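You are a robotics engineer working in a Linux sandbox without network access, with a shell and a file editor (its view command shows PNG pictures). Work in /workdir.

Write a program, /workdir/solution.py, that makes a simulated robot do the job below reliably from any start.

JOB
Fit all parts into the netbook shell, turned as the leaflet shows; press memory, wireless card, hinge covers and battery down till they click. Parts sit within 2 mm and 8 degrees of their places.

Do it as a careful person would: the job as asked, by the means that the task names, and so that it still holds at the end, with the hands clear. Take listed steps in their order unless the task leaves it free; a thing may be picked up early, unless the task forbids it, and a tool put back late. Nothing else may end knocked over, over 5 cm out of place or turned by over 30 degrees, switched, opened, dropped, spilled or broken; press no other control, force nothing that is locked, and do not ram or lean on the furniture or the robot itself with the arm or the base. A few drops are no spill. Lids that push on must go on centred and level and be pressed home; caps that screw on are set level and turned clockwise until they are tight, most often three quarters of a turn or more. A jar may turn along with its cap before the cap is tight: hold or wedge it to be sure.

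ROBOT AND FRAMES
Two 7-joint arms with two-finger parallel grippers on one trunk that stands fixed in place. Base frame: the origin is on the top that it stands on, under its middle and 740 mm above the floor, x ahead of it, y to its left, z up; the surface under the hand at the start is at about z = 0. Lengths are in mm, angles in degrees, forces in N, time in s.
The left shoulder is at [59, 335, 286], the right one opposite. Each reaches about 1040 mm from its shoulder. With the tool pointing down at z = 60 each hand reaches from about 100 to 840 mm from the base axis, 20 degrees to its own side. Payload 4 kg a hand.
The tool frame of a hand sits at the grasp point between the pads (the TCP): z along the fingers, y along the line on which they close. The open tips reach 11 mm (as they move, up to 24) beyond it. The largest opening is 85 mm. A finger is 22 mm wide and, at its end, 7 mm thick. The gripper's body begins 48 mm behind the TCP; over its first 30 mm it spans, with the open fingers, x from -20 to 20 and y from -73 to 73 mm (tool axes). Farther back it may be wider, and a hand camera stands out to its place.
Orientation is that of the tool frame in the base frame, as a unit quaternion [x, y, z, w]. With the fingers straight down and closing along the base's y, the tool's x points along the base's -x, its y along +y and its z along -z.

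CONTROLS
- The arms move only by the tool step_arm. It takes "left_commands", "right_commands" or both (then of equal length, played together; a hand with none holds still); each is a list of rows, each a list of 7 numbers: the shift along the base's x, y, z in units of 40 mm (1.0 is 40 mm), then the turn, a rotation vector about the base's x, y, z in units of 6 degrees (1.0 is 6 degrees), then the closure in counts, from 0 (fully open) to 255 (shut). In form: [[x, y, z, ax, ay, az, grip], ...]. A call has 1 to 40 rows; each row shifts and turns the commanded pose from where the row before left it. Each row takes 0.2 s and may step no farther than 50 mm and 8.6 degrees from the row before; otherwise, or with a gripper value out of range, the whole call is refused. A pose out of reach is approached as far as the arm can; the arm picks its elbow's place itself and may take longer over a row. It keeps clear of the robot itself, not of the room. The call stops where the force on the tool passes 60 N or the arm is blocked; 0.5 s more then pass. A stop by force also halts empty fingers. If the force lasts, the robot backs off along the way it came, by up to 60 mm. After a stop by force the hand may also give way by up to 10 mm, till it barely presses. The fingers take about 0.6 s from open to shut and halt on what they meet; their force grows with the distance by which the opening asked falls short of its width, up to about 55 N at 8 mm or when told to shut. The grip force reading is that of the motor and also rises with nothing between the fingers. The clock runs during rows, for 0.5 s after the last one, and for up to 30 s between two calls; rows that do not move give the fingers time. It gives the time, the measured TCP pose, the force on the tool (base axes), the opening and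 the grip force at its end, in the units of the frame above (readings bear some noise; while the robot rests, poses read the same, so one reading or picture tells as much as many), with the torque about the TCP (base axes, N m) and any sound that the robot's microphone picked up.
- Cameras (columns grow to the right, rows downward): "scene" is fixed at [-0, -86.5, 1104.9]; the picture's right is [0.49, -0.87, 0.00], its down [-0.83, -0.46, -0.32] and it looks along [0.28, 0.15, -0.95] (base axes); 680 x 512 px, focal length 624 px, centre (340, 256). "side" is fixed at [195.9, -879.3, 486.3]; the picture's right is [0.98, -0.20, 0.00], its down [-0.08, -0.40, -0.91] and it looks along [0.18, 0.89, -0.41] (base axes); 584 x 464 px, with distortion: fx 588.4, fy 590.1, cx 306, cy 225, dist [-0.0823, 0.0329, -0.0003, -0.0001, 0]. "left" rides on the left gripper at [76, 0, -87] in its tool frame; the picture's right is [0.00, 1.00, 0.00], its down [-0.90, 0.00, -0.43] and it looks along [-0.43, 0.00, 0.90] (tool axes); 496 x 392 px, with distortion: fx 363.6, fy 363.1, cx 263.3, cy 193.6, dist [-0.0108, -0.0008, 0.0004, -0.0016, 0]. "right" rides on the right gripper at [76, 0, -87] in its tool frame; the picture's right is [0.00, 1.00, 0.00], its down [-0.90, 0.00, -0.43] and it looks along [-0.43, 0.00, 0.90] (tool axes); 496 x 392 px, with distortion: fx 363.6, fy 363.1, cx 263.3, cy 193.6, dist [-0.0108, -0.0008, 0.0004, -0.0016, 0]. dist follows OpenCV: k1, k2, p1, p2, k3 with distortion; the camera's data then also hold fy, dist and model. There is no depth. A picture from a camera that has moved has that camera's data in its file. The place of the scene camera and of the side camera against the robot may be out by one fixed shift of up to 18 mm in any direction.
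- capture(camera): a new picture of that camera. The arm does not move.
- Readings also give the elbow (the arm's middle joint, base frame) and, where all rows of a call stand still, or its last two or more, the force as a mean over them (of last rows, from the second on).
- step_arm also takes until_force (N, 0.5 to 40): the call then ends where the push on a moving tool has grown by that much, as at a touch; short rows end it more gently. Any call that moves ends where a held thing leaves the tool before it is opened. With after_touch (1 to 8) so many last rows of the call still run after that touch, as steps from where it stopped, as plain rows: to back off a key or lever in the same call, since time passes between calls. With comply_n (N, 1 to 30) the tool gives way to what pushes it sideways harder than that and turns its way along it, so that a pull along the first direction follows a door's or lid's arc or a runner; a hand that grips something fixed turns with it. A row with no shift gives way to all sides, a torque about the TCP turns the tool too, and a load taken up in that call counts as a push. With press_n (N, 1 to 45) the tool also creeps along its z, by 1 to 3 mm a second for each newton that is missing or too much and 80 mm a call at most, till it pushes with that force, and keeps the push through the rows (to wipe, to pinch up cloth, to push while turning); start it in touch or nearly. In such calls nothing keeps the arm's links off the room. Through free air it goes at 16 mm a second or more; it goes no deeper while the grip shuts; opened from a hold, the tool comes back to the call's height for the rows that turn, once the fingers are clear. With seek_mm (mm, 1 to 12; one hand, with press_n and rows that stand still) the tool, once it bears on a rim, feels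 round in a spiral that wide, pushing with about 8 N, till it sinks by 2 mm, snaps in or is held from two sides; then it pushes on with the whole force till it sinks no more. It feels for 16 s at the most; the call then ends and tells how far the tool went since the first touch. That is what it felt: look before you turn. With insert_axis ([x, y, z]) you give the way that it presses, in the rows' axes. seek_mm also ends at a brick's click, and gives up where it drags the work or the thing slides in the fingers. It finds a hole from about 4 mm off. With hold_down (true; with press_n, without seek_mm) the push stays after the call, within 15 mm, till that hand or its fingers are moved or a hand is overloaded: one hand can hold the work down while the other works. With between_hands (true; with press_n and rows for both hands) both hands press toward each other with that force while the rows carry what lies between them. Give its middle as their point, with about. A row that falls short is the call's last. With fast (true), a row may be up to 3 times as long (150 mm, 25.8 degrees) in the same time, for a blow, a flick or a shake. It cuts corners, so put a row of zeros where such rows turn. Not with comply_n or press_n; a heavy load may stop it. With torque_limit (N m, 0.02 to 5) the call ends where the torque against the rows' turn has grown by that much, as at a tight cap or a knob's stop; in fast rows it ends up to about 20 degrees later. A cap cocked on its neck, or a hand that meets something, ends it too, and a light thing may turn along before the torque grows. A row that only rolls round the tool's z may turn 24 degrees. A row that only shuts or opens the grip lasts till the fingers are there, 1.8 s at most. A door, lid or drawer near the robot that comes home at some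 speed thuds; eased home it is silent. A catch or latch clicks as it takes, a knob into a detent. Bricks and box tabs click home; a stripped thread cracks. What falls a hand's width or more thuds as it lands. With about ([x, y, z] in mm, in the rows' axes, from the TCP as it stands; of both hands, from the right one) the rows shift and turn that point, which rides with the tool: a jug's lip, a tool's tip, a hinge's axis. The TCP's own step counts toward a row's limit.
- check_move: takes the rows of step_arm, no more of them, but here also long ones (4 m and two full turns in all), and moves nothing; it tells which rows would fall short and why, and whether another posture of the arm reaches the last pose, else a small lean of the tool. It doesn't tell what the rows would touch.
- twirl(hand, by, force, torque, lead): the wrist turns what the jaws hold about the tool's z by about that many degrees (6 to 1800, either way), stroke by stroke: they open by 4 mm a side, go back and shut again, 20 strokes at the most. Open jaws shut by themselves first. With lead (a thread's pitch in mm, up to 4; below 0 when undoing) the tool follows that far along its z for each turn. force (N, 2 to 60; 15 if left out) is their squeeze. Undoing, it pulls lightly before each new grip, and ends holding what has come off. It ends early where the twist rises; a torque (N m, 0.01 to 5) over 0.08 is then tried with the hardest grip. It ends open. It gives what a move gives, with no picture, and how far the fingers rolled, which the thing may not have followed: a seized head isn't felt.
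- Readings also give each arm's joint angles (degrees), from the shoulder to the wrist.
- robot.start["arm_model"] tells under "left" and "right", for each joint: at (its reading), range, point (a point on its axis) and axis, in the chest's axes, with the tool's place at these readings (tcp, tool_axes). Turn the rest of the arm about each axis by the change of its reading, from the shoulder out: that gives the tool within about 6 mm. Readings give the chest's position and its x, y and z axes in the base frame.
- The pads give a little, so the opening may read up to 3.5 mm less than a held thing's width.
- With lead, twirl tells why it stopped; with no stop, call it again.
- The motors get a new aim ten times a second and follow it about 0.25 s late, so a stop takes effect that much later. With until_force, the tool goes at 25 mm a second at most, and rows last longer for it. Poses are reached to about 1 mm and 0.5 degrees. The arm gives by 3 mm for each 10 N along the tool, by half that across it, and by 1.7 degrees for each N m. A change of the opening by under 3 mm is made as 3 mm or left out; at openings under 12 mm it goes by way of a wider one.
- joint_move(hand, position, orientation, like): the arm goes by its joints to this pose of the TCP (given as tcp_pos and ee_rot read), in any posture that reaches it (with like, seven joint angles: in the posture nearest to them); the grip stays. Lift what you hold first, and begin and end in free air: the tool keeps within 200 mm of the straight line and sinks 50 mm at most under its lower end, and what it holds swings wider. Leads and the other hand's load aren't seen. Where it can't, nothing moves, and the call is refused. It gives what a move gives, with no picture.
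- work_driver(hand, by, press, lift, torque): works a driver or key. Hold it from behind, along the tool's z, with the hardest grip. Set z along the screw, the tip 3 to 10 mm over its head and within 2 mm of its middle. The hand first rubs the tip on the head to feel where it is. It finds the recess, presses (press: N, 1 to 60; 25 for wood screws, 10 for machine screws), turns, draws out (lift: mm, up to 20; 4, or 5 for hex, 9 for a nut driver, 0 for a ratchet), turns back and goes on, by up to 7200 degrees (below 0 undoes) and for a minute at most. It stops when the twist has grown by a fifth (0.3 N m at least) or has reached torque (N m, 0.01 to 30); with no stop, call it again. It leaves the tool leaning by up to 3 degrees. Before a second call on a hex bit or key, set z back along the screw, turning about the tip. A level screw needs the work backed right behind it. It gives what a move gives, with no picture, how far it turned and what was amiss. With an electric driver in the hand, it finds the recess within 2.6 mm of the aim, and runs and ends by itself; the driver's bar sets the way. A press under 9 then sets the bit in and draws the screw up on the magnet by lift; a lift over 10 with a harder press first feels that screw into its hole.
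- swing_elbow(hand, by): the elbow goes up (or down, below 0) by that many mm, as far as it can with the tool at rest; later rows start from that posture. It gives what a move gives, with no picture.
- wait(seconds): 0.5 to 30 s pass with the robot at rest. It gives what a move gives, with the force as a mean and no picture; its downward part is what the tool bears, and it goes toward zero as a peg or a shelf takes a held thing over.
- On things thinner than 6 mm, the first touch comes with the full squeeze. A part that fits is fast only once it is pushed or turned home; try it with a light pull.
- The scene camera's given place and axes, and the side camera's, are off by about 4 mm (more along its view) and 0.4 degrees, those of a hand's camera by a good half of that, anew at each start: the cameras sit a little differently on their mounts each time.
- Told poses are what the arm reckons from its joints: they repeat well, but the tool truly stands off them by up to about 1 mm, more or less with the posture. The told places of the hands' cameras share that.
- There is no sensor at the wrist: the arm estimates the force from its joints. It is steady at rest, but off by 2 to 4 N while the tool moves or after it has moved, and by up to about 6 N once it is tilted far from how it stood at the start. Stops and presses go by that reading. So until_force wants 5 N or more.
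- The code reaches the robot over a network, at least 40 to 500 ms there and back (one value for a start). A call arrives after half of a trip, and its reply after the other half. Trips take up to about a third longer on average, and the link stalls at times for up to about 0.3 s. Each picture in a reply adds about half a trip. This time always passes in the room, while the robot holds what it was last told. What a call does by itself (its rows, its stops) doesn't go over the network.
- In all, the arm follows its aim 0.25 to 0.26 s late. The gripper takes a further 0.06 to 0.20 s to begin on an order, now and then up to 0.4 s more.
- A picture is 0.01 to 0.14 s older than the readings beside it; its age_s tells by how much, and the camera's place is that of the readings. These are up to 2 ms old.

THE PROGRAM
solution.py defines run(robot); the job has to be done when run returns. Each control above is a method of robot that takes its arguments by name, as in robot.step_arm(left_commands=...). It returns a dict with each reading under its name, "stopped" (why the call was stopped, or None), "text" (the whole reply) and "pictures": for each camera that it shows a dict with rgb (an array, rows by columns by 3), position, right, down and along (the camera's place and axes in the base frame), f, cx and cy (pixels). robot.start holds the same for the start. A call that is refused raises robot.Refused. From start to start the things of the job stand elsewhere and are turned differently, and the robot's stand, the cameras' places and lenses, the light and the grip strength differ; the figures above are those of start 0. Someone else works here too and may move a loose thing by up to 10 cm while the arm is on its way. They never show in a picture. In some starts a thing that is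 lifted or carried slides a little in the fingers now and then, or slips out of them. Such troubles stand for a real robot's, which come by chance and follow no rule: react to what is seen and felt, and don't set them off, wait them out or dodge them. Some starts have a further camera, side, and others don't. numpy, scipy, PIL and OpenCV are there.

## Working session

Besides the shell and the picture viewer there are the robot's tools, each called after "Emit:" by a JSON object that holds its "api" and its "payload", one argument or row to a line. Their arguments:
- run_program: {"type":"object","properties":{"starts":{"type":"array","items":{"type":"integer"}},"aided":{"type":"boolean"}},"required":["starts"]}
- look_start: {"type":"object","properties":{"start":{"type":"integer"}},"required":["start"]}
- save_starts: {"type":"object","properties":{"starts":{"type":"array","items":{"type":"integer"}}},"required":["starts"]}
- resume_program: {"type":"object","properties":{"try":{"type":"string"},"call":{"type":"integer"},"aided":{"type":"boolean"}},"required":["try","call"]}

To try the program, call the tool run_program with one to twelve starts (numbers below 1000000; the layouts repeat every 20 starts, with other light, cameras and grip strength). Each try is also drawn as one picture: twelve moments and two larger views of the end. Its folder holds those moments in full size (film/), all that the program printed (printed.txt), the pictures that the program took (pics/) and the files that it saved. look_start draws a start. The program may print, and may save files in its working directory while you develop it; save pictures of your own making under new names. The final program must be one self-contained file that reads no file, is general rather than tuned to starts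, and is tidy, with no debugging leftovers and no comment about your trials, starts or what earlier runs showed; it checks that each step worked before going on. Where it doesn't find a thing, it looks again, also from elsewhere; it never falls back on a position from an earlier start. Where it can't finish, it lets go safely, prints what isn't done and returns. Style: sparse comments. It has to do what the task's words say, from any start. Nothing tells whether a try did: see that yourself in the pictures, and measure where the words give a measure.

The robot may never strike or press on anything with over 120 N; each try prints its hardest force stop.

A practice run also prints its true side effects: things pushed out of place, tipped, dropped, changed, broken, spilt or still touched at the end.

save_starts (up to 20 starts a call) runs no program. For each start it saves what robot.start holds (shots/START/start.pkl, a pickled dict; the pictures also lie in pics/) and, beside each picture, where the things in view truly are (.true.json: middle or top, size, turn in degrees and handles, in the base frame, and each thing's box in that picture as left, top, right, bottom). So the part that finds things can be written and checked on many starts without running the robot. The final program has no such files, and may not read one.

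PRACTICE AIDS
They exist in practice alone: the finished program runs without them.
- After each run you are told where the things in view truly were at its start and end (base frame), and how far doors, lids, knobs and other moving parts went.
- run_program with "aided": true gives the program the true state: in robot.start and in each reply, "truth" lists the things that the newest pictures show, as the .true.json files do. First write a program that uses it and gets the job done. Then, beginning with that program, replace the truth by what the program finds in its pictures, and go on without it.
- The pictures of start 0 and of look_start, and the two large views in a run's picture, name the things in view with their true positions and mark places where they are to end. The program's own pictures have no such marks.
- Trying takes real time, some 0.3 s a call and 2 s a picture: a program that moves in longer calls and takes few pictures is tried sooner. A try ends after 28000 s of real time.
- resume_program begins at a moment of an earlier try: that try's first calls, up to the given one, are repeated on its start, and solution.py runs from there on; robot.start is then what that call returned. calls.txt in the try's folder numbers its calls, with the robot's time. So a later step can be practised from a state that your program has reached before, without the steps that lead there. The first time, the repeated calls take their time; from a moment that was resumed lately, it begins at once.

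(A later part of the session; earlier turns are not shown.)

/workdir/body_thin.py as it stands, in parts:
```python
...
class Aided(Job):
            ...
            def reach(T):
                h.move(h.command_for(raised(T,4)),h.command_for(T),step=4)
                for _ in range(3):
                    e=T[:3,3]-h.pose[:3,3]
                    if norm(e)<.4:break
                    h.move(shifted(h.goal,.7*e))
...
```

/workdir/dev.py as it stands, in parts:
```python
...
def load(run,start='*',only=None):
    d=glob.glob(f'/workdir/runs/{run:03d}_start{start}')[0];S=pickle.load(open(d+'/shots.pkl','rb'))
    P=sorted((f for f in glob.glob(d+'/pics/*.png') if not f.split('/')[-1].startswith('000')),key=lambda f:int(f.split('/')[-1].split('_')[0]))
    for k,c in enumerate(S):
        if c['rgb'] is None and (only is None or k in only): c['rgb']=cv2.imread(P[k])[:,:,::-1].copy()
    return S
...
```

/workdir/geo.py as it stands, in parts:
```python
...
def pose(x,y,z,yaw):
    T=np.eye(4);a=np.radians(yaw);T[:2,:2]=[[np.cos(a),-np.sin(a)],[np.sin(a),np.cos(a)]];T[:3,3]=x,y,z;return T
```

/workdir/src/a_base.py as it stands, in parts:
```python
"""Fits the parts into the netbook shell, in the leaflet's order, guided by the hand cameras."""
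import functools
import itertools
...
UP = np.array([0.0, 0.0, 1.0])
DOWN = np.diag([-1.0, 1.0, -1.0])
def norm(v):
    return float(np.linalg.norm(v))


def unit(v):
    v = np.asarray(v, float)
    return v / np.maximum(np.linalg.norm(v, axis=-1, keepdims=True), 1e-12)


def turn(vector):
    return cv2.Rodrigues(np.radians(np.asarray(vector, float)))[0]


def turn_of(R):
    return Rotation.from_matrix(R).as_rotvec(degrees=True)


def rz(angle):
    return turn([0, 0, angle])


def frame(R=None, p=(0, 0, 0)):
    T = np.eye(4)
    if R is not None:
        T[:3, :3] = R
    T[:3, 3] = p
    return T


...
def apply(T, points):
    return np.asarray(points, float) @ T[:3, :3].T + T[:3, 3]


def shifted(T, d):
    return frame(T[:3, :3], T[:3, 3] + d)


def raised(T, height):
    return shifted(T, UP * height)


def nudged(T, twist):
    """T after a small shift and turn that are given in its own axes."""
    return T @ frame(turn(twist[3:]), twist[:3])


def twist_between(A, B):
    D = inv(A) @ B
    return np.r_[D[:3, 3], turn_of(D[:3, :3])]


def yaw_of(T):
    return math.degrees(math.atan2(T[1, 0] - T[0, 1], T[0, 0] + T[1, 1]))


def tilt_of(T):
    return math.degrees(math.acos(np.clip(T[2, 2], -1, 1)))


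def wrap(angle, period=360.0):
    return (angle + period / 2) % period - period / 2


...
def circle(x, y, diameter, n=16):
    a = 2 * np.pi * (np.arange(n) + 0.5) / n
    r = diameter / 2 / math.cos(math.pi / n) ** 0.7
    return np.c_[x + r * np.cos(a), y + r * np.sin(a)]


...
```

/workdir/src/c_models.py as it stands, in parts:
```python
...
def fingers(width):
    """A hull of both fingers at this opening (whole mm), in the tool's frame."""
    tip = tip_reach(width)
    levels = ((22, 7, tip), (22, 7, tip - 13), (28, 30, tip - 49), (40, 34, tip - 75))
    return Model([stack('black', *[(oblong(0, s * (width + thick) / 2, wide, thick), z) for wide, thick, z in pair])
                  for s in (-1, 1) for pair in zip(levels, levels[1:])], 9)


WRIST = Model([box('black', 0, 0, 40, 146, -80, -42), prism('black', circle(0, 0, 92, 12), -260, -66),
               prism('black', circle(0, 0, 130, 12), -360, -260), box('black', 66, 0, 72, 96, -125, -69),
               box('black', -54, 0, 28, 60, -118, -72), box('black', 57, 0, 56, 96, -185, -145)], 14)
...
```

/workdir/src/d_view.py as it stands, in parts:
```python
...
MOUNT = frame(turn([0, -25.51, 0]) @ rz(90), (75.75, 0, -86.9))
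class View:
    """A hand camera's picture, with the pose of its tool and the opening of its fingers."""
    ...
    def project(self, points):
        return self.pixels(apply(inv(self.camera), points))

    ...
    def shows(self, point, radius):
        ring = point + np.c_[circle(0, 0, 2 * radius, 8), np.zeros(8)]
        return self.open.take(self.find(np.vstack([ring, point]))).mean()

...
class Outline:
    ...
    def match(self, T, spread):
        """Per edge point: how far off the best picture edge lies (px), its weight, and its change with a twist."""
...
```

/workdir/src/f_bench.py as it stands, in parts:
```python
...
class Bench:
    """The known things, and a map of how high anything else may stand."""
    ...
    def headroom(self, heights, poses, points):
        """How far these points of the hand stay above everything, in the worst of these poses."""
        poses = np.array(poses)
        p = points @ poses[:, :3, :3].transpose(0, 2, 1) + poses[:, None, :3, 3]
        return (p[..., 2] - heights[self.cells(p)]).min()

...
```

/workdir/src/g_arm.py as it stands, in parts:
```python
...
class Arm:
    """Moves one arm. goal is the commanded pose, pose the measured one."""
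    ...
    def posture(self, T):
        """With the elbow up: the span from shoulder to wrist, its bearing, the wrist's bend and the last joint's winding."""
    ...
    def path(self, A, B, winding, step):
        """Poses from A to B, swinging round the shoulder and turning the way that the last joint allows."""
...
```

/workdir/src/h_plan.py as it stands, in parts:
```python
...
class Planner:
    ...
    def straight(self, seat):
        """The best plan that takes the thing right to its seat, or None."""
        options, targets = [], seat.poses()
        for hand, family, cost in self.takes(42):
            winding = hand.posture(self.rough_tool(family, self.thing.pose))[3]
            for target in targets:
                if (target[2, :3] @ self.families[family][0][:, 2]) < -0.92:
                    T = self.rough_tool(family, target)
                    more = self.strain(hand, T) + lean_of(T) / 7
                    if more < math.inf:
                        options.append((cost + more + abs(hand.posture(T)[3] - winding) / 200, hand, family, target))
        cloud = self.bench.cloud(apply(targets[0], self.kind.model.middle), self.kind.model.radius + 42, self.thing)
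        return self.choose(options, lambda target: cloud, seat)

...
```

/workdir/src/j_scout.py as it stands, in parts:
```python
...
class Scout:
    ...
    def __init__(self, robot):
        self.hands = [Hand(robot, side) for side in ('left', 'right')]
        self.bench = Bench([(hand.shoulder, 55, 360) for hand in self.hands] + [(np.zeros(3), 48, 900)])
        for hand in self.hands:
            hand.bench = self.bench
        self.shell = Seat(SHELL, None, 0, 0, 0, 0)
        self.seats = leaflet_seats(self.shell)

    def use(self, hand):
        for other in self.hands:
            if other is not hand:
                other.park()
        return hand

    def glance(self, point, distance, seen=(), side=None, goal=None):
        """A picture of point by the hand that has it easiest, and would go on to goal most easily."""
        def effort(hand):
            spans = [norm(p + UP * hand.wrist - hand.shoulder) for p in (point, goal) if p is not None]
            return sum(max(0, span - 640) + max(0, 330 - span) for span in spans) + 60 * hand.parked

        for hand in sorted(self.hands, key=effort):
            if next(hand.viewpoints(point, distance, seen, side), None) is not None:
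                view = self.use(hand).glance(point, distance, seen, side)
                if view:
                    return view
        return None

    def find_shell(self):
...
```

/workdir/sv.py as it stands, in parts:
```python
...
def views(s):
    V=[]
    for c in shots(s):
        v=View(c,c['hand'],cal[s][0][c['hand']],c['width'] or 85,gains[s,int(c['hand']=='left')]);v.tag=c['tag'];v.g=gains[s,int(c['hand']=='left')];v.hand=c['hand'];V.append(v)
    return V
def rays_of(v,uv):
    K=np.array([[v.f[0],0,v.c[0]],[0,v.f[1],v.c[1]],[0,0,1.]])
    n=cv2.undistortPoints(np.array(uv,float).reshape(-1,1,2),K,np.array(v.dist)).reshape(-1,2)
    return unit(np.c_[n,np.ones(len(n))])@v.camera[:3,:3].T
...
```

```bash
cd /workdir && cat > k1.py <<'E'
from dev import *
import re
class Chain:
    def __init__(s,start,side):
        m=start['arm_model'][side];chest=frame(np.array(start['chest axes']).T,start['chest position'])
        s.points=apply(chest,m['point']);s.axes=unit(m['axis'])@chest[:3,:3].T;s.zero=np.array(m['at']);s.range=np.array(m['range'])
        s.tool=chest@frame(Rotation.from_matrix(np.array(m['tool_axes']).T).as_matrix(),m['tcp'])
    def fk(s,q):
        T=np.eye(4);P=[];A=[]
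        for p,a,d in zip(s.points,s.axes,q-s.zero):
            P.append(T[:3,:3]@p+T[:3,3]);A.append(T[:3,:3]@a);R=turn(a*d);T=T@frame(R,p-R@p)
        return np.array(P),np.array(A),T@s.tool
    def follow(s,q,poses,W=np.ones(7),damp=1e-4,L=300):
        out=[]
        for B in poses:
            for it in range(3):
                P,A,T=s.fk(q);J=np.vstack([np.cross(A,T[:3,3]-P).T/L,A.T]);e=np.r_[(B[:3,3]-T[:3,3])/L,np.radians(turn_of(B[:3,:3]@T[:3,:3].T))]
                q=q+np.degrees(W*(J.T@np.linalg.solve(J*W@J.T+damp*np.eye(6),e)))
            out.append(q)
        return np.array(out)
class R: pass
def cases(run,s):
    st=pickle.load(open(f'shots/{s}/start.pkl','rb'));r=R();r.start=st;arms={h[0]:(Arm(r,h),Chain(st,h)) for h in('left','right')};last={}
    for l in open(f'runs/{run:03d}_start{s}/log.txt'):
        m=re.match(r'  #\d+ t\d+ (step|swin) (.) (\d+) .*? q (\[[^]]*\])',l)
        if not m: continue
        a,c=arms[m.group(2)];q=np.array(eval(m.group(4)),float);p=last.get(m.group(2));last[m.group(2)]=q
        if p is not None and m.group(1)=='step' and 'stopped' not in l:
            A,B=c.fk(p)[2],c.fk(q)[2];poses,_=a.path(A,B,-p[6]*a.outward,45.)
            if len(poses)+2==int(m.group(3)) and len(poses)>3: yield c,p,q,a.path(A,B,-p[6]*a.outward,15.)[0]
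if __name__=='__main__':
    C=[x for s in range(10) for x in cases(13,s)];print(len(C))
    E=np.array([c.follow(p,poses)[-1]-q for c,p,q,poses in C])
    print(np.percentile(np.abs(E),[50,75,90,97,100],axis=0).round(0))
    for k in np.argsort(-np.abs(E).max(1))[[0,3,8,15,25,40,60]]: print(C[k][1],C[k][2],E[k].round())
E
python3 k1.py
```

```text
572
[[  0.   0.   1.   0.   0.   0.   0.]
 [  1.   0.   1.   0.   1.   0.   1.]
 [  1.   0.   2.   0.   1.   0.   1.]
 [  8.   2.  14.   0.   9.   2.   7.]
 [ 83.  45.  80. 135.  80.  56.  57.]]
[ 71.  55. -14.  66.  29.  56. 105.] [ 90.  63.  56.  68. -65.  72. -92.] [ -13.   45.  -80. -135.   80.   56.  -26.]
[ 76.  54.  27.  67. -40.  65. -81.] [ 106.   47.   30.  107.   60.    8. -108.] [  6.   3.   9.   0. -60.  -4.  57.]
[ -36.   34.  -29.  116. -156.  -50.  171.] [ -52.   56.  -78.  127. -115.  -76.  176.] [ 19. -24.  39.   1. -19.  30.  24.]
[ 76.  53.  23.  63. -20.  68. -74.] [105.  47.  27.  99.  35.  26. -98.] [  8.   4.  14.   0. -26.  -4.  22.]
[ -23.   11.  -51.   83.   11.  101. -169.] [  29.   38.  -54.   68.   44.  102. -137.] [-2.  2. -7. -0.  4.  3. -3.]
[ 72.  56.   7.  58.   6.  56. 128.] [ 67.  69.  12.  28. -11.  84.  59.] [ 1.  0.  3.  0. -3.  0.  1.]
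[ 75.  38.  18. 107. -36.  46. -53.] [ 82.  12.  32. 129. -10.  41. -63.] [ 2.  0.  2.  0. -1.  0.  1.]
```

```bash
cd /workdir && cat > k2.py <<'E'
from k1 import *
rows=[];cmp=[]
for s in range(10):
    st=pickle.load(open(f'shots/{s}/start.pkl','rb'));r=R();r.start=st;arms={h[0]:(Arm(r,h),Chain(st,h)) for h in('left','right')}
    for l in open(f'runs/013_start{s}/log.txt'):
        m=re.match(r'  #(\d+) t\d+ (step|swin) (.) (\d+) .*? q (\[[^]]*\])',l)
        if not m: continue
        a,c=arms[m.group(3)];q=np.array(eval(m.group(5)),float);P,A,T=c.fk(q)
        t=np.linspace(0,1,20)[:,None];d=[np.linalg.norm((x+t*(y-x))[:,:2],axis=1).min() for x,y in((P[1],P[3]),(P[3],P[5]),(P[5],T[:3,3]))]
        rows.append((min(d),s,m.group(1),m.group(3),np.round(d),q))
        if m.group(2)=='swin' and q[5]>0: cmp.append((m.group(3),q,np.round(a.posture(T))))
for x in sorted(rows,key=lambda x:x[0])[:14]: print(*x[1:])
for x in cmp[::14]: print(*x)
E
python3 k2.py; cat t2.py | head -50
```

```text
4 218 r [ 33.   0. 173.] [105.  47.  27.  99.  35.  26. -98.]
2 106 l [ 36.   3. 147.] [ 106.   47.   30.  107.   60.    8. -108.]
5 441 r [  4.  16. 257.] [102.  56.  38.  85.  11.  40. -89.]
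9 30 l [159.   6. 153.] [ 82.  30. -50.  62.  61.  93. -82.]
4 240 r [  6.   6. 262.] [ 102.   51.   46.   88.  -56.   51. -117.]
5 31 l [154.   7. 158.] [ 84.  30. -48.  61.  60.  92. -81.]
0 282 l [ 13.   7. 277.] [104.  52.  56.  85. -61.  66. -94.]
9 1240 r [ 65.   7. 134.] [ 103.   40.    3.  100. -122.  -69.   12.]
3 411 l [  8.   8. 234.] [101.  54.  34.  91.   0.  12. -46.]
4 111 l [  9.  28. 266.] [102.  59.  38.  82.   4.  27. -69.]
4 110 l [  9.  28. 262.] [102.  59.  44.  88. -10.  22. -54.]
8 104 l [ 10.  10. 220.] [ 103.   53.   30.   90.   22.   40. -102.]
5 392 r [ 31.  11. 146.] [  97.   49.  -17.  100.   67.   57. -140.]
3 32 l [164.  15. 151.] [ 89.  26. -34.  64.  52.  87. -80.]
l [102.  28. -23.  59.  48.  89. -80.] [ 643. -114.   84.   74.]
r [   0.   70.   22.   32.  -28.   68. -146.] [ 710.   -5.   67. -153.]
r [  77.   46.  -16.  100.   82.   38. -118.] [ 482.   88.   29. -110.]
l [  70.   61.   20.   50.  -33.   66. -108.] [674. -63.  64. 117.]
r [  86.   45.   15.   87.  -27.   39. -137.] [ 545.   78.   37. -151.]
l [ 14.  21.  29. 121. -36.  37. -99.] [381.   8.  32. 117.]
r [ 23.  47. -10.  82. -37.  58. 111.] [563.  29.  62. 115.]
l [ 57.  54.  19.  67. -34.  61. -89.] [622. -49.  57. 100.]
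exec(open('/workdir/solution.py').read())
np.set_printoptions(precision=1,suppress=True,linewidth=170)
import json,sys
class R: pass
def setup(st):
    r=R();r.start=pickle.load(open(f'shots/{st}/start.pkl','rb'));r.start['truth']=json.load(open(f'shots/{st}/pics/000_scene.true.json'))['things']
    j=Job(r);b=j.bench
    coin=[t for t in r.start['truth'] if t['name']=='coin cell'][0]
    S=flat(*coin['centre'][:2],8,coin['yaw'])@flat(315,157)
    j.shell.thing=Thing(SHELL,S);b.things=[j.shell.thing,Thing(mat_kind(700,310),S@flat(5,-21,-8))]
    for t in r.start['truth']:
        k=NAMES[t['name']];th=Thing(k,centred(k,rz(t['yaw'])@turn([t['tilt'] if t['tilt']>60 else 0,0,0]),t['centre']));b.things.append(th)
    b.things+=[Thing(COVER,S@flat(-122,-237,-8)),Thing(COVER,S@flat(200,-215,-8)),Thing(BATTERY,S@flat(-45,-160,0,-9))]
    q=apply(inv(S),np.dstack([b.grid,b.hull]))
    b.hull=np.maximum(b.hull,np.where((abs(q[...,0]-15)<215)&(q[...,1]>170),np.minimum(280,(q[...,1]-168)*2),0))
    return j
j=setup(int(sys.argv[1]));b=j.bench
for seat in j.seats:
    th=[t for t in b.things if t.kind is seat.kind and not t.seat][0]
    for it in range(3):
        t0=time.time();P=Planner(b,j.hands,th,set());p=P.straight(seat) or P.detour(seat)
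        if not p: print(seat.kind.name,'NONE');break
        tips=apply(p.grasp,[0,0,tip_reach(p.width)])
        print('%-14s %.1fs %s c%.1f w%.0f sp%.1f'%(seat.kind.name,time.time()-t0,p.hand.side[0],p.cost,p.width,p.spare),'tips',tips,'y',p.grasp[:3,1],'lean %.0f %.0f'%(lean_of(th.pose@p.grasp),lean_of(p.target@p.grasp)),'' if p.seat else ('detour',p.target[:3,3],tilt_of(p.target)))
        if p.seat:break
        th.pose=lying(th.kind,rz(yaw_of(p.target)),apply(p.target,th.kind.model.middle)*[1,1,0]+[0,0,8]) if tilt_of(p.target)<30 else p.target
    th.pose=seat.poses()[0];th.seat=seat;seat.thing=th
```

```bash
cd /workdir && python3 - <<'E'
from sv import *
st=pickle.load(open('shots/0/start.pkl','rb'));c=st['pictures']['side'];im=c['rgb'][:,:,::-1].copy()
def pr(c,p):
    A=np.array([c['right'],c['down'],c['along']]);q=A@(np.array(p,float)-c['position']);return int(q[0]/q[2]*c['f']+c['cx']),int(q[1]/q[2]*c['f']+c['cy'])
for z in range(0,700,100): cv2.circle(im,pr(c,[0,0,z]),3,(0,0,255),-1)
V=views(3);best=sorted(V,key=lambda v:-v.shows(np.array([0,0,200.]),60))[:1]
ims=[cv2.resize(im,(496,392))]
for v in best:
    x=v.rgb[:,:,::-1].copy()
    for z in range(0,500,100): cv2.circle(x,tuple(int(a) for a in v.project(np.array([0,0,z]))),3,(0,0,255),-1)
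    ims.append(x)
cv2.imwrite('v/a.png',np.hstack(ims))
E
```

```text
(no output)
```

View /workdir/v/a.png

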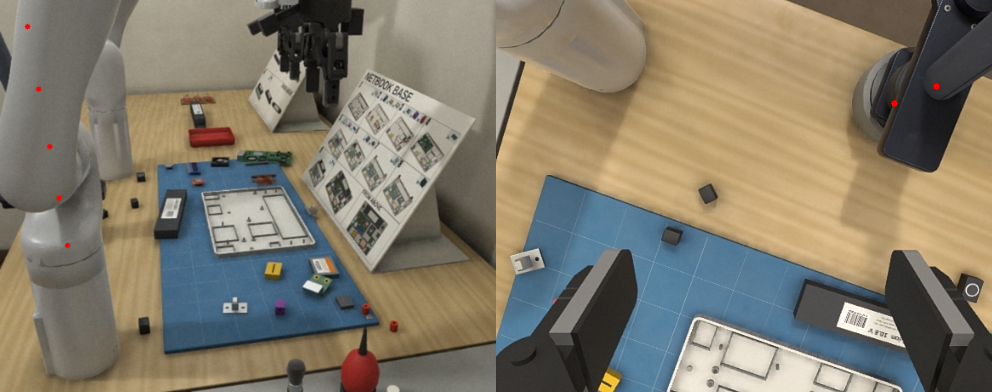

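```bash
cd /workdir && python3 - <<'E'
from sv import *
C=[]
for s in range(20):
    for v in views(s):
        sc=sum(v.shows(np.array(p,float),40) for p in ([0,0,100],[-60,0,200],[-120,0,300],[0,0,0]));C.append((sc,s,v.tag,v.camera.copy(),v if sc>2 else None))
C.sort(key=lambda c:-c[0]);ims=[];used=[]
for sc,s,t,cam,v in C:
    if v is None or any(norm(cam[:3,3]-u)<170 for u in used): continue
    used.append(cam[:3,3]);x=v.rgb[:,:,::-1].copy();print(sc,s,t,cam[:3,3])
    for p,col in [([0,0,z],(0,0,255)) for z in range(0,400,100)]+[([-100,0,z],(0,255,0)) for z in range(0,400,100)]: cv2.circle(x,tuple(int(a) for a in v.project(np.array(p,float))),3,col,-1)
    ims.append(x)
    if len(ims)==3:break
cv2.imwrite('v/a.png',np.hstack(ims))
E
grep -h "robot's body" runs/01[0-3]_*/log.txt | wc -l
```

```text
3.2222222222222223 7 survey [  81.36 -108.5   558.39]
582
```

View /workdir/v/a.png

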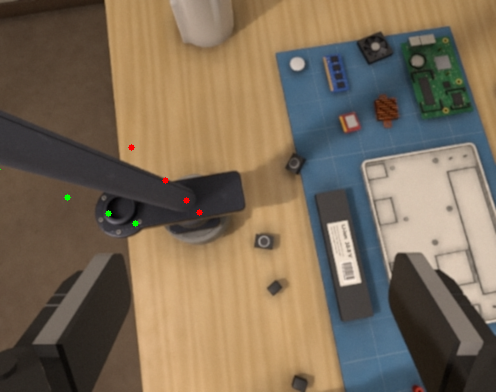

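```bash
cd /workdir && python3 - <<'E'
from sv import *
v=min(views(7),key=lambda v:norm(v.camera[:3,3]-[81.36,-108.5,558.39]))
o=v.camera[:3,3]
for uv in [(180,197),(100,171),(0,139),(242,190),(97,216)]:
    r=rays_of(v,[uv])[0];print(uv,o-r*o[1]/r[1],o+r*(105-o[2])/r[2])
v=sorted(views(3),key=lambda v:-v.shows(np.array([0,0,200.]),60))[0];o=v.camera[:3,3];print(o)
for uv in [(938-496,82),(990-496,18),(905-496,166),(880-496,158),(935-496,172)]:
    r=rays_of(v,[uv])[0];print(uv,o-r*o[1]/r[1],o+r*(105-o[2])/r[2])
st=pickle.load(open('shots/0/start.pkl','rb'));c=st['pictures']['side'];A=np.array([c['right'],c['down'],c['along']]);o=np.array(c['position'])
for u,w in [(3,85),(12,125)]:
    r=A.T@[(u*584/496-c['cx'])/c['f'],(w*464/392-c['cy'])/c['f'],1];print(o-r*o[1]/r[1])
E
```

```text
(180, 197) [ -3.06   0.   121.92] [ -6.33   4.21 105.  ]
(100, 171) [-40.71   0.   260.03] [-104.14   56.38  105.  ]
(0, 139) [-64.92   0.   346.53] [-231.7  123.7  105. ]
(242, 190) [ 72.88   0.   103.4 ] [ 72.91  -0.38 105.  ]
(97, 216) [-116.16    0.     96.19] [-112.4    -2.07  105.  ]
[ 113.62 -124.42  425.84]
(442, 82) [ -3.75   0.   100.45] [ -2.11  -1.74 105.  ]
(494, 18) [-42.54   0.   149.12] [-67.44  19.84 105.  ]
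(409, 166) [ 74.77  -0.   101.61] [ 75.17  -1.3  105.  ]
(384, 158) [67.03  0.   25.35] [ 76.3  -24.75 105.  ]
(439, 172) [ 78.2    0.   160.11] [ 70.85  25.81 105.  ]
[-53.48   0.   309.59]
[-52.68   0.   241.75]
```

```bash
cd /workdir && grep -v ' pic \|^study' runs/013_start3/log.txt | awk '/fall short/{n++; if(n%45==1) print substr($0,1,150); next} /every row/{next} {print substr($0,1,130)}' | sed -n 14,34p; grep -h "robot's body" runs/01[0-3]_*/log.txt -c | tr '\n' ' '
```

```text
  #28 t44 step l 16 g1 [151.7, -109.7, 315.7] F [1.0, -2.6, 1.1] w 85.2 0.0 q [64, 30, -46, 77, 37, 94, -130]  
  #29 t45 swin l 0 g [151.7, -109.6, 315.7] F [-0.4, -0.4, 1.4] w 85.2 0.1 q [75, 26, -26, 78, 28, 89, -122] {'hand': 'left', 'by'
  #32 t49 step l 12 g1 [53.7, -247.0, 444.1] F [0.4, -1.5, 0.3] w 85.2 0.0 q [89, 26, -34, 64, 52, 87, -80]  
  #34 check left hand would fall short: row 2, 3, 4, 5, 6, 7 (row 2: the arm would meet the robot's body; short by 28.0 mm and 0.0 degrees; another po
  #67 t65 step r 13 g1 [340.0, -332.4, 318.0] F [1.4, -1.8, -0.3] w 85.2 0.0 q [11, -19, 8, 123, 4, 56, -5]  
  #82 check left hand would fall short: row 2, 3, 4, 5, 6 (row 2: the arm would meet the robot's body; short by 28.0 mm and 0.0 degrees; another postu
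  #102 t78 step r 7 g1 [520.8, -332.6, 317.7] F [-1.4, -1.1, 0.4] w 85.2 0.0 q [10, 7, 12, 100, -2, 52, 3]  
  #130 check left hand would fall short: row 2, 3, 4, 5 (row 2: the arm would meet the robot's body; short by 28.0 mm and 0.0 degrees; another posture
  #137 t91 step r 8 g1 [521.0, -112.9, 318.0] F [-1.1, -1.0, 0.3] w 85.2 0.0 q [27, 14, 1, 92, 2, 54, -8]  
  #172 t104 step r 6 g1 [341.0, -113.3, 318.0] F [2.4, 0.5, 2.0] w 85.2 0.1 q [30, -7, -6, 114, -2, 53, 5]  
  #181 check left hand would fall short: row 2, 3, 4, 5, 6, 7 (row 2: the arm would meet the robot's body; short by 28.0 mm and 0.0 degrees; another p
  #207 t118 step r 10 g1 [152.0, 107.5, 317.9] F [3.6, -0.1, -0.5] w 85.2 0.0 q [52, 7, -28, 101, 4, 52, -2]  
  #229 check left hand would fall short: row 2, 3, 4, 5, 6, 9, 10, 11, 12, 13, 14, 15, 16, 17 (row 2: the arm would meet the robot's body; short by 47
  #247 t132 step r 10 g1 [218.0, 217.3, 445.9] F [7.8, -0.9, 0.6] w 85.2 0.1 q [37, 23, -31, 68, -20, 71, 58]  
leaflet 1.8127867 0.5486877278515857 [  0.95 159.47   0.  ] [  2.15 158.01  -6.11  -0.54  -0.04  -1.06]
  #250 t143 step r 34 g1 [224.4, -697.9, 347.0] F [2.9, 1.5, -0.8] w 85.2 0.1 q [-40, 14, 35, 86, -8, 83, 9]  
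  #252 t147 step l 17 g1 [441.9, 31.3, 187.1] F [1.5, -0.2, -0.2] w 85.2 0.0 q [25, 32, -20, 89, 11, 61, -88]  
  #255 t151 step l 15 g1 [428.2, -42.8, 187.3] F [0.8, -0.1, 0.6] w 85.2 0.1 q [21, 42, -44, 79, 30, 70, -8]  
  #256 t152 swin l 0 g [428.3, -42.6, 187.3] F [1.1, -0.5, 1.1] w 85.2 0.0 q [35, 36, -17, 80, 11, 66, 6] {'hand': 'left', 'by': 3
  #259 t156 step l 14 g1 [334.6, -58.0, 171.0] F [2.0, 0.0, -0.1] w 85.2 0.1 q [44, 36, -31, 90, 34, 68, 53]  
  #262 t159 step l 10 g1 [318.6, 30.9, 170.4] F [0.1, -1.8, 2.0] w 85.2 0.2 q [17, 23, -50, 118, 41, 44, 107]  
0 0 0 0 0 0 0 0 0 0 0 0 0 0 0 0 0 0 0 0 0 0 0 0 0 192 0 192 0 0 0 198 
```

```bash
cd /workdir && cp src/g_arm.py old/g_arm_v1.py && cat > src/g_arm.py <<'E'


# ---------------------------------------------------------------- the arms

CRUISE = 44.0
CAMERA_STAND = np.array([[0.28 * (105 - z), 0, z, 25] for z in range(105, 800, 40)] + [[0, 0, z, 110] for z in (800, 950)])
HAND_BALLS = np.array([[0, 0, -40, 75], [66, 0, -110, 60], [0, 0, -150, 55], [0, 0, -205, 55], [0, 0, -260, 55]])
SHARES = np.linspace(0, 1, 9)[1:, None]


class Slipped(Exception):
    """The held thing has left the fingers."""


def tool_turn(yaw, pitch=0.0):
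    """Fingers down, turned by yaw; pitch leans the tool so that its camera looks more nearly straight down."""
    return rz(yaw) @ turn([0, pitch, 0]) @ DOWN


def yaw_and_lean(T):
    R = T[:3, :3] @ DOWN
    yaw = yaw_of(R)
    return yaw, turn_of(R @ rz(-yaw))


def lean_of(T):
    return 180 - tilt_of(T)


def backed(T, distance):
    return shifted(T, -distance * T[:3, 2])


def link_balls(shoulder, elbow, wrist):
    """Balls, as rows of middle and radius, that fill the upper arm and the forearm."""
    return np.c_[np.vstack([shoulder + SHARES * (elbow - shoulder), elbow + SHARES * (wrist - elbow)]), np.full(16, 52)]


def gap_between(a, b):
    return (np.linalg.norm(a[:, None, :3] - b[:, :3], axis=2) - a[:, 3:] - b[:, 3]).min()


class Chain:
    """An arm's joints. The robot follows a pose with the least motion of them, and so does this model."""

    def __init__(self, start, side):
        model = start['arm_model'][side]
        chest = frame(np.array(start['chest axes']).T, start['chest position'])
        self.points, self.axes = apply(chest, model['point']), unit(model['axis']) @ chest[:3, :3].T
        self.tool = chest @ frame(Rotation.from_matrix(np.array(model['tool_axes']).T).as_matrix(), model['tcp'])
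        self.zero, self.limits = np.array(model['at'], float), np.array(model['range'], float)
        self.limits += [[5, -5], [3, -3], [5, -5], [8, -1], [35, -35], [0, -2], [4, -4]]
        self.limits[5, 0] = 10

    def place(self, joints):
        """A point on each joint's axis, that axis, and the tool's pose."""
        R, p, points, axes = np.eye(3), np.zeros(3), [], []
        for point, axis, angle in zip(self.points, self.axes, joints - self.zero):
            points.append(R @ point + p)
            axes.append(R @ axis)
            R = R @ turn(angle * axis)
            p = points[-1] - R @ point
        return np.array(points), np.array(axes), frame(R, p) @ self.tool

    def follow(self, joints, T):
        for _ in range(2):
            points, axes, tool = self.place(joints)
            J = np.vstack([np.cross(axes, tool[:3, 3] - points).T / 300, axes.T])
            error = np.r_[(T - tool)[:3, 3] / 300, cv2.Rodrigues(T[:3, :3] @ tool[:3, :3].T)[0].ravel()]
            joints = joints + np.degrees(J.T @ np.linalg.solve(J @ J.T + 1e-4 * np.eye(6), error))
        return joints

    def balls(self, joints):
        points, _, tool = self.place(joints)
        return np.vstack([link_balls(*points[1::2]), np.c_[apply(tool, HAND_BALLS[:, :3]), HAND_BALLS[:, 3]]])

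    def margins(self, joints, others):
        """What is left to each joint's ends, to the camera stand and to the other arm's balls."""
        balls = self.balls(joints)
        return np.r_[joints - self.limits[:, 0], self.limits[:, 1] - joints,
                     gap_between(balls, CAMERA_STAND) / 3, (gap_between(balls, others) - 25) / 3]


class Arm:
    """Moves one arm. goal is the commanded pose, pose the measured one."""

    def __init__(self, robot, side):
        self.robot, self.side = robot, side
        self.chain = Chain(robot.start, side)
        self.shoulder, elbow, wrist = self.chain.points[1::2]
        self.upper, self.fore = norm(elbow - self.shoulder), norm(wrist - elbow)
        self.wrist = norm(self.chain.tool[:3, 3] - wrist)
        self.outward = 1 if side == 'left' else -1
        self.other = None
        self.mount, self.gain = MOUNT, 1.0
        self.counts = 0
        self.offset = np.zeros(3)
        self.heard = ''
        self.read(robot.start)
        self.goal = self.pose

    def read(self, reply):
        R = Rotation.from_quat(reply[self.side + '_ee_rot']).as_matrix()
        self.pose = frame(R, reply[self.side + '_tcp_pos'] + self.offset)
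        self.force = np.array(reply[self.side + '_force'], float)
        self.width = float(reply[self.side + '_grip_width'])
        self.joints = np.array(reply[self.side + '_joint angles'], float)
        self.elbow = np.array(reply[self.side + '_elbow'], float)
        self.heard += reply.get('text', '')

    def posture(self, T):
        """With the elbow up: the span from shoulder to wrist, its bearing, the last three joints' angles, and the elbow."""
        v = T[:3, 3] - self.wrist * T[:3, 2] - self.shoulder
        span, bearing = norm(v), math.atan2(v[1], v[0])
        d = min(max(span, 150.0), self.upper + self.fore - 1)
        slope = math.asin(v[2] / span) - math.acos((self.fore ** 2 + d ** 2 - self.upper ** 2) / (2 * self.fore * d))
        cb, sb, cs, ss = math.cos(bearing), math.sin(bearing), math.cos(slope), math.sin(slope)
        forearm = np.array([[-ss * cb, -ss * sb, cs], [sb, -cb, 0], [cs * cb, cs * sb, ss]])
        M = forearm @ T[:3, :3]
        aside = math.degrees(math.atan2(-M[1, 2], -M[0, 2]))
        return Posture(span, math.degrees(bearing), aside, tilt_of(M), wrap(aside - yaw_of(M)),
                       self.shoulder + v - self.fore * forearm[2], self.shoulder + v)

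    def strain(self, T):
        """0 for a comfortable pose, infinite for one out of reach."""
        p = self.posture(T)
        if not (252 < p.span < self.upper + self.fore - 12 and 15 < p.bend < 112 and abs(p.aside) < 115
                and abs(p.winding) < 163 and abs(p.bearing) < 140
                and gap_between(link_balls(self.shoulder, p.elbow, p.wrist), CAMERA_STAND) > 10):
            return math.inf
        return (max(0, p.span - 640) + max(0, 330 - p.span) + max(0, abs(p.winding) - 115) + 3 * max(0, 28 - p.bend)
                + max(0, abs(p.aside) - 70)) / 30

    def path(self, A, B, winding, step):
        """Poses from A to B, swinging round the shoulder and turning the way that the last joint allows."""
        (yaw_a, lean_a), (yaw_b, lean_b) = yaw_and_lean(A), yaw_and_lean(B)
        first, last = self.posture(A), self.posture(B)
        begin, end = winding + wrap(first.winding - winding), last.winding
        if abs(wrap(yaw_b - yaw_a)) < 15 and abs(wrap(end - begin)) < 25:
            end = begin + wrap(end - begin)
        change = (end - last.aside + last.bearing) - (begin - first.aside + first.bearing)
        change += wrap(yaw_b - yaw_a - change)
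        a, b = A[:3, 3], B[:3, 3]
        za, zb = (complex(*(p - self.shoulder)[:2]) for p in (a, b))
        sweep = np.angle(zb) - np.angle(za)
        swing = math.degrees(sweep) if abs(sweep) >= 0.3 else 0.0
        lean_b = rz(-swing) @ lean_b
        length = norm([sweep * max(abs(za), abs(zb)), abs(zb) - abs(za), (b - a)[2]]) if swing else norm(b - a)
        angle = abs(change) + norm(lean_b - lean_a) + abs(sweep) * max(norm(lean_a), norm(lean_b))
        n = max(1, math.ceil(length / step), math.ceil(angle / 8))
        poses = []
        for s in np.arange(1, n + 1) / n:
            p = a + s * (b - a)
            if swing:
                z = (abs(za) + s * (abs(zb) - abs(za))) * np.exp(1j * (np.angle(za) + s * sweep))
                p[:2] = self.shoulder[:2] + [z.real, z.imag]
            poses.append(frame(turn(rz(s * swing) @ (lean_a + s * (lean_b - lean_a))) @ tool_turn(yaw_a + s * change), p))
        return poses, end

    def legs(self, stops, step=45.0):
        legs, last, winding = [], self.goal, -self.joints[6] * self.outward
        for stop in stops:
            leg, winding = self.path(last, stop, winding, step)
            legs.append(leg)
            last = stop
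        return legs

    def rows(self, poses):
        return [[float(x) for x in np.r_[(B[:3, 3] - A[:3, 3]) / 40, turn_of(B[:3, :3] @ A[:3, :3].T) / 6]] + [self.counts]
                for A, B in zip([self.goal] + poses, poses)]

    def foresees(self, stops):
        """Whether the way through these poses leaves every margin, or makes none worse that is used up already."""
        joints, others = self.joints, self.other.chain.balls(self.other.joints)[4:]
        least = np.minimum(0, self.chain.margins(joints, others) - 2)
        for T in sum(self.legs(stops), []):
            joints = self.chain.follow(joints, T)
            if (self.chain.margins(joints, others) < least).any():
                return False
        return True

    def can(self, stops):
        """Asks the robot whether it could go through these poses."""
        legs = self.legs(stops)
        for stride in (1, 2, 3, 5, 8):
            poses = [T for leg in legs for T in leg[::-stride][::-1]]
            if len(poses) <= 40:
                break
        try:
            reply = self.robot.check_move(**{self.side + '_commands': self.rows(poses)})
        except self.robot.Refused:
            return False
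        return 'fall short' not in reply['text']

    def send(self, rows, **options):
        reply = self.robot.step_arm(**{self.side + '_commands': rows}, **options)
        self.read(reply)
        return reply['stopped']

    def still(self, n):
        return [[0.0] * 6 + [self.counts]] * n

    def move(self, *stops, rest=1, step=45.0, **options):
        """Goes through these poses, halting briefly at each; tells whether nothing stopped it."""
        poses = [T for leg in self.legs(stops, step) for T in leg + leg[-1:] * (len(leg) > 1)]
        rows = self.rows(poses) + self.still(rest)
        for k in range(0, len(rows), 40):
            if self.send(rows[k:k + 40], **options):
                self.goal = self.pose
                return False
        self.goal = stops[-1]
        return True

    def command_for(self, T):
        """The command that brings the tool to T, if it stands off its command as it does now."""
        return frame(T[:3, :3] @ self.pose[:3, :3].T @ self.goal[:3, :3], T[:3, 3] + self.goal[:3, 3] - self.pose[:3, 3])

    def home_in(self, T, share=1.0):
        """Comes to T always from the same side, so that the joints' friction leaves the same error each time."""
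        T = self.command_for(nudged(self.pose, share * twist_between(self.pose, T)))
        above = backed(T, 5)
        return self.move(nudged(above, [1.2, 1.2, 0, 0, 0, 0.8]), above, backed(T, 2), T)

    def lower(self, T, force):
        """Goes on to T until a touch has halted it twice in the same place; returns how far it stays above T."""
        command = self.command_for(T)
        for _ in range(5):
            height = self.pose[2, 3]
            if self.move(command, step=2.5, until_force=force) or height - self.pose[2, 3] < 0.6:
                break
            command = self.command_for(shifted(T, (self.pose - T)[:3, 3] * [1, 1, 0]))
        return self.pose[2, 3] - T[2, 3]

    def open_to(self, width):
        self.counts = int(np.clip(round((85.2 - width) * 3), 0, 255))

    def jaws(self, width):
        self.open_to(width)
        self.send(self.still(1))
        self.send(self.still(1))

    def raise_elbow(self):
        way = unit(self.pose[:3, 3] - self.wrist * self.pose[:3, 2] - self.shoulder)
        out = self.elbow - self.shoulder
        out -= (out @ way) * way
        top = unit(UP - way[2] * way)
        if unit(out) @ top < 0.94 and norm(out) * top[2] - out[2] > 8:
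            try:
                self.read(self.robot.swing_elbow(hand=self.side, by=float(norm(out) * top[2] - out[2])))
            except self.robot.Refused:
                pass

    def look(self):
        view = View(self.robot.capture(camera=self.side)['pictures'][self.side], self.side, self.mount, self.width, self.gain)
        self.offset = self.offset + view.tool[:3, 3] - self.pose[:3, 3]
        self.pose = view.tool
        return view


class Hand(Arm):
    """An arm that knows the bench and what it holds; hold is the held thing's pose in the tool's frame."""

    def __init__(self, robot, side):
        super().__init__(robot, side)
        self.bench = None
        self.held, self.hold, self.grip_width = None, None, 0.0
        self.parked = False

    def send(self, rows, **options):
        stopped = super().send(rows, **options)
        if self.held and (self.width < self.grip_width - 3.5 or 'left the tool' in (stopped or '')):
            self.goal = self.pose
            raise Slipped
        return stopped

    def low_points(self):
        points = [fingers(round(w)).cloud for w in {self.width, max(0.0, 85.2 - self.counts / 3)}]
        if self.held:
            points.append(apply(self.hold, self.held.kind.model.edge_points[::3]))
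        return np.vstack(points)

    def lifted(self, T, height=CRUISE):
        return raised(T, max(0.0, self.bench.table + height - apply(T, self.low_points())[:, 2].min()))

    def routes(self, B):
        """Ways to B as lists of stops, each with the legs on which the fingers have to be clear of everything."""
        A = self.goal
        yield [B], [0]
        first, last = self.posture(A), self.posture(B)
        bearings = (first.bearing + last.bearing) / 2, first.bearing, last.bearing, -30 * self.outward
        for height in (CRUISE, 110, 200, 330):
            a, b = self.lifted(A, height), self.lifted(B, height)
            yield [a, b, B], [1]
            for radius, bearing in itertools.product((430, 520, 360), bearings):
                spot = self.shoulder * [1, 1, 0] + rz(bearing) @ [radius, 0, max(a[2, 3], b[2, 3])]
                c, d = (self.lifted(frame(tool_turn(bearing + p.winding), spot), height) for p in (first, last))
                yield [a, c, d, b, B], [1, 2, 3]

    def travel(self, B):
        """Goes to B by a way that is clear of the room and in the arm's reach; tells whether it got there."""
        heights, low = self.bench.heights(self.held), self.low_points()
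        leeway = min(4.0, self.bench.headroom(heights, [self.goal, B], WRIST.cloud) - 1)
        refusals = 0
        for stops, open_legs in self.routes(B):
            legs = self.legs(stops, 20.0)
            if (self.bench.headroom(heights, sum(legs, []), WRIST.cloud) < leeway
                    or self.bench.headroom(heights, sum((legs[k] for k in open_legs), []), low) < 4):
                continue
            stops = [T for T, last in zip(stops, [self.goal] + stops) if np.abs(T - last).max() > 1e-3] or [B]
            if not self.foresees(stops):
                continue
            if self.can(stops):
                self.parked = False
                if not self.move(*stops):
                    self.move(raised(self.goal, 30))
                    return False
                self.raise_elbow()
                if norm(self.pose[:3, 3] - B[:3, 3]) > 2.5:
                    self.goal = self.pose
                return norm(self.pose[:3, 3] - B[:3, 3]) < 8
            refusals += 1
            if refusals == 12:
                break
        return False

    def viewpoints(self, point, distance, seen, side):
        """Poses that show point, best first: easy to reach, unlike the views seen, and from this side if one is given."""
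        options, now = [], self.posture(self.goal).winding
        for yaw, pitch, far in itertools.product(range(0, 360, 20), (-14, 0, 20, 38), (1.0, 1.35, 1.9)):
            R = tool_turn(yaw, pitch)
            way = R @ self.mount[:3, 2]
            T = frame(R, point - far * distance * way - R @ self.mount[:3, 3])
            cost = self.strain(T) + 6 * (far - 1) + abs(pitch) / 60 + abs(self.posture(T).winding - now) / 120
            for view in seen:
                cost += 5 * max(0.0, 1 - norm(way - unit(point - view.camera[:3, 3])) / 0.62)
            if side is not None:
                cost += 10 * (1 - abs(way @ side))
            if cost < math.inf:
                options.append((cost, T, far * distance))
        heights, low = self.bench.heights(), self.low_points()
        for cost, T, far in sorted(options, key=lambda option: option[0]):
            sight = apply(self.mount, np.outer(np.arange(20, 30 if side is UP else far - 50, 8), UP))
            if self.bench.headroom(heights, [T], np.vstack([WRIST.cloud, low, sight])) > 8:
                yield cost, T

    def glance(self, point, distance, seen=(), side=None):
        """A picture of point, or None if this hand can't get one."""
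        self.open_to(85)
        for _, T in itertools.islice(self.viewpoints(point, distance, seen, side), 0, 12, 2):
            if self.travel(T):
                return self.look()
        return None

    def peek(self, inward):
        """A picture from on high that is taken without reaching out any further, for a room that isn't known yet."""
        self.open_to(85)
        out = (self.pose[:3, 3] - self.wrist * self.pose[:3, 2] - self.shoulder) * [1, 1, 0]
        wrist = self.shoulder * [1, 1, 0] + unit(out) * min(380.0, norm(out)) + UP * (390 + self.wrist)
        yaw = math.degrees(math.atan2(out[1], out[0])) - inward * self.outward
        T = backed(frame(tool_turn(yaw, 12), wrist), -self.wrist)
        return self.look() if self.foresees([T]) and self.can([T]) and self.move(T) else None

    def park(self):
        """Out of the other arm's way."""
        self.open_to(85)
        for bearing, radius in itertools.product((65, 85, 45, 25, 5, -15), (440, 350)):
            if not self.parked:
                bearing *= self.outward
                T = frame(tool_turn(bearing), self.shoulder * [1, 1, 0] + rz(bearing) @ [radius, 0, 345])
                self.parked = self.bench.headroom(self.bench.heights(), [T], WRIST.cloud) > 10 and self.travel(T)
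E
python3 - <<'E'
def sub(f,a,b,n=1):
    s=open(f).read(); assert a in s,(f,a); open(f,'w').write(s.replace(a,b) if n==0 else s.replace(a,b,n))
sub('src/g_arm.py',"SHARES = np.linspace(0, 1, 9)[1:, None]\n","SHARES = np.linspace(0, 1, 9)[1:, None]\nPosture = collections.namedtuple('Posture', 'span bearing aside bend winding elbow wrist')\n")
sub('src/a_base.py',"import functools","import collections\nimport functools")
sub('src/h_plan.py',"self.thing.pose))[3]","self.thing.pose)).winding")
sub('src/h_plan.py',"hand.posture(T)[3]","hand.posture(T).winding")
sub('src/j_scout.py',"""Bench([(hand.shoulder, 55, 360) for hand in self.hands] + [(np.zeros(3), 48, 900)])
        for hand in self.hands:
            hand.bench = self.bench
""","""Bench([(hand.shoulder, 55, 700) for hand in self.hands] + STAND_POSTS)
        for hand, other in zip(self.hands, self.hands[::-1]):
            hand.bench, hand.other = self.bench, other
""")
sub('src/j_scout.py',"""        for other in self.hands:
            if other is not hand:
                other.park()
        return hand
""","""        hand.other.park()
        return hand
""")
sub('src/j_scout.py','''        def effort(hand):
            spans = [norm(p + UP * hand.wrist - hand.shoulder) for p in (point, goal) if p is not None]
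            return sum(max(0, span - 640) + max(0, 330 - span) for span in spans) + 60 * hand.parked

        for hand in sorted(self.hands, key=effort):
            if next(hand.viewpoints(point, distance, seen, side), None) is not None:
                view = self.use(hand).glance(point, distance, seen, side)
                if view:
                    return view
        return None
''','''        efforts = {}
        for hand in self.hands:
            spans = [norm(p + UP * hand.wrist - hand.shoulder) for p in (point, goal) if p is not None]
            efforts[hand] = (next(hand.viewpoints(point, distance, seen, side), [math.inf])[0] + 2 * hand.parked
                             + sum(max(0, span - 640) + max(0, 340 - span) for span in spans) / 30)
        for hand in sorted(self.hands, key=efforts.get):
            view = self.use(hand).glance(point, distance, seen, side) if efforts[hand] < math.inf else None
            if view:
                return view
        return None
''')
sub('src/g_arm.py',"HAND_BALLS =","STAND_POSTS = [((0, 0), 48, 125), ((-60, 0), 60, 400)] + [((x, y), 16, 110) for x in (45, 62) for y in (-13, 13)]\nHAND_BALLS =")
E
cat > k3.py <<'E'
from dev import *
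import re
class R: pass
E=[]
for s in range(4):
    st=pickle.load(open(f'shots/{s}/start.pkl','rb'));r=R();r.start=st;arms={h[0]:Arm(r,h) for h in('left','right')}
    for l in open(f'runs/013_start{s}/log.txt'):
        m=re.match(r'  #(\d+) t\d+ (step|swin) (.) (\d+) .*? q (\[[^]]*\])',l)
        if not m: continue
        a=arms[m.group(3)];q=np.array(eval(m.group(5)),float);P,A,T=a.chain.place(q);p=a.posture(T)
        if q[5]>0 and norm(p.elbow-P[3])<40: E.append([abs(p.aside)-abs(q[4]),p.bend-q[5],wrap(p.winding+q[6]*a.outward),wrap(p.winding-p.aside+p.bearing-yaw_and_lean(T)[0])])
print(len(E),np.percentile(E,[2,25,50,75,98],axis=0))
E
python3 k3.py
```

```text
159 [[ -15.37   -2.78  -10.14 -179.93]
 [  -5.96   -0.49   -4.2  -177.15]
 [  -2.59    0.05   -0.1   163.8 ]
 [   0.1     0.5     4.29  176.27]
 [  12.37    4.41    8.48  179.97]]
```

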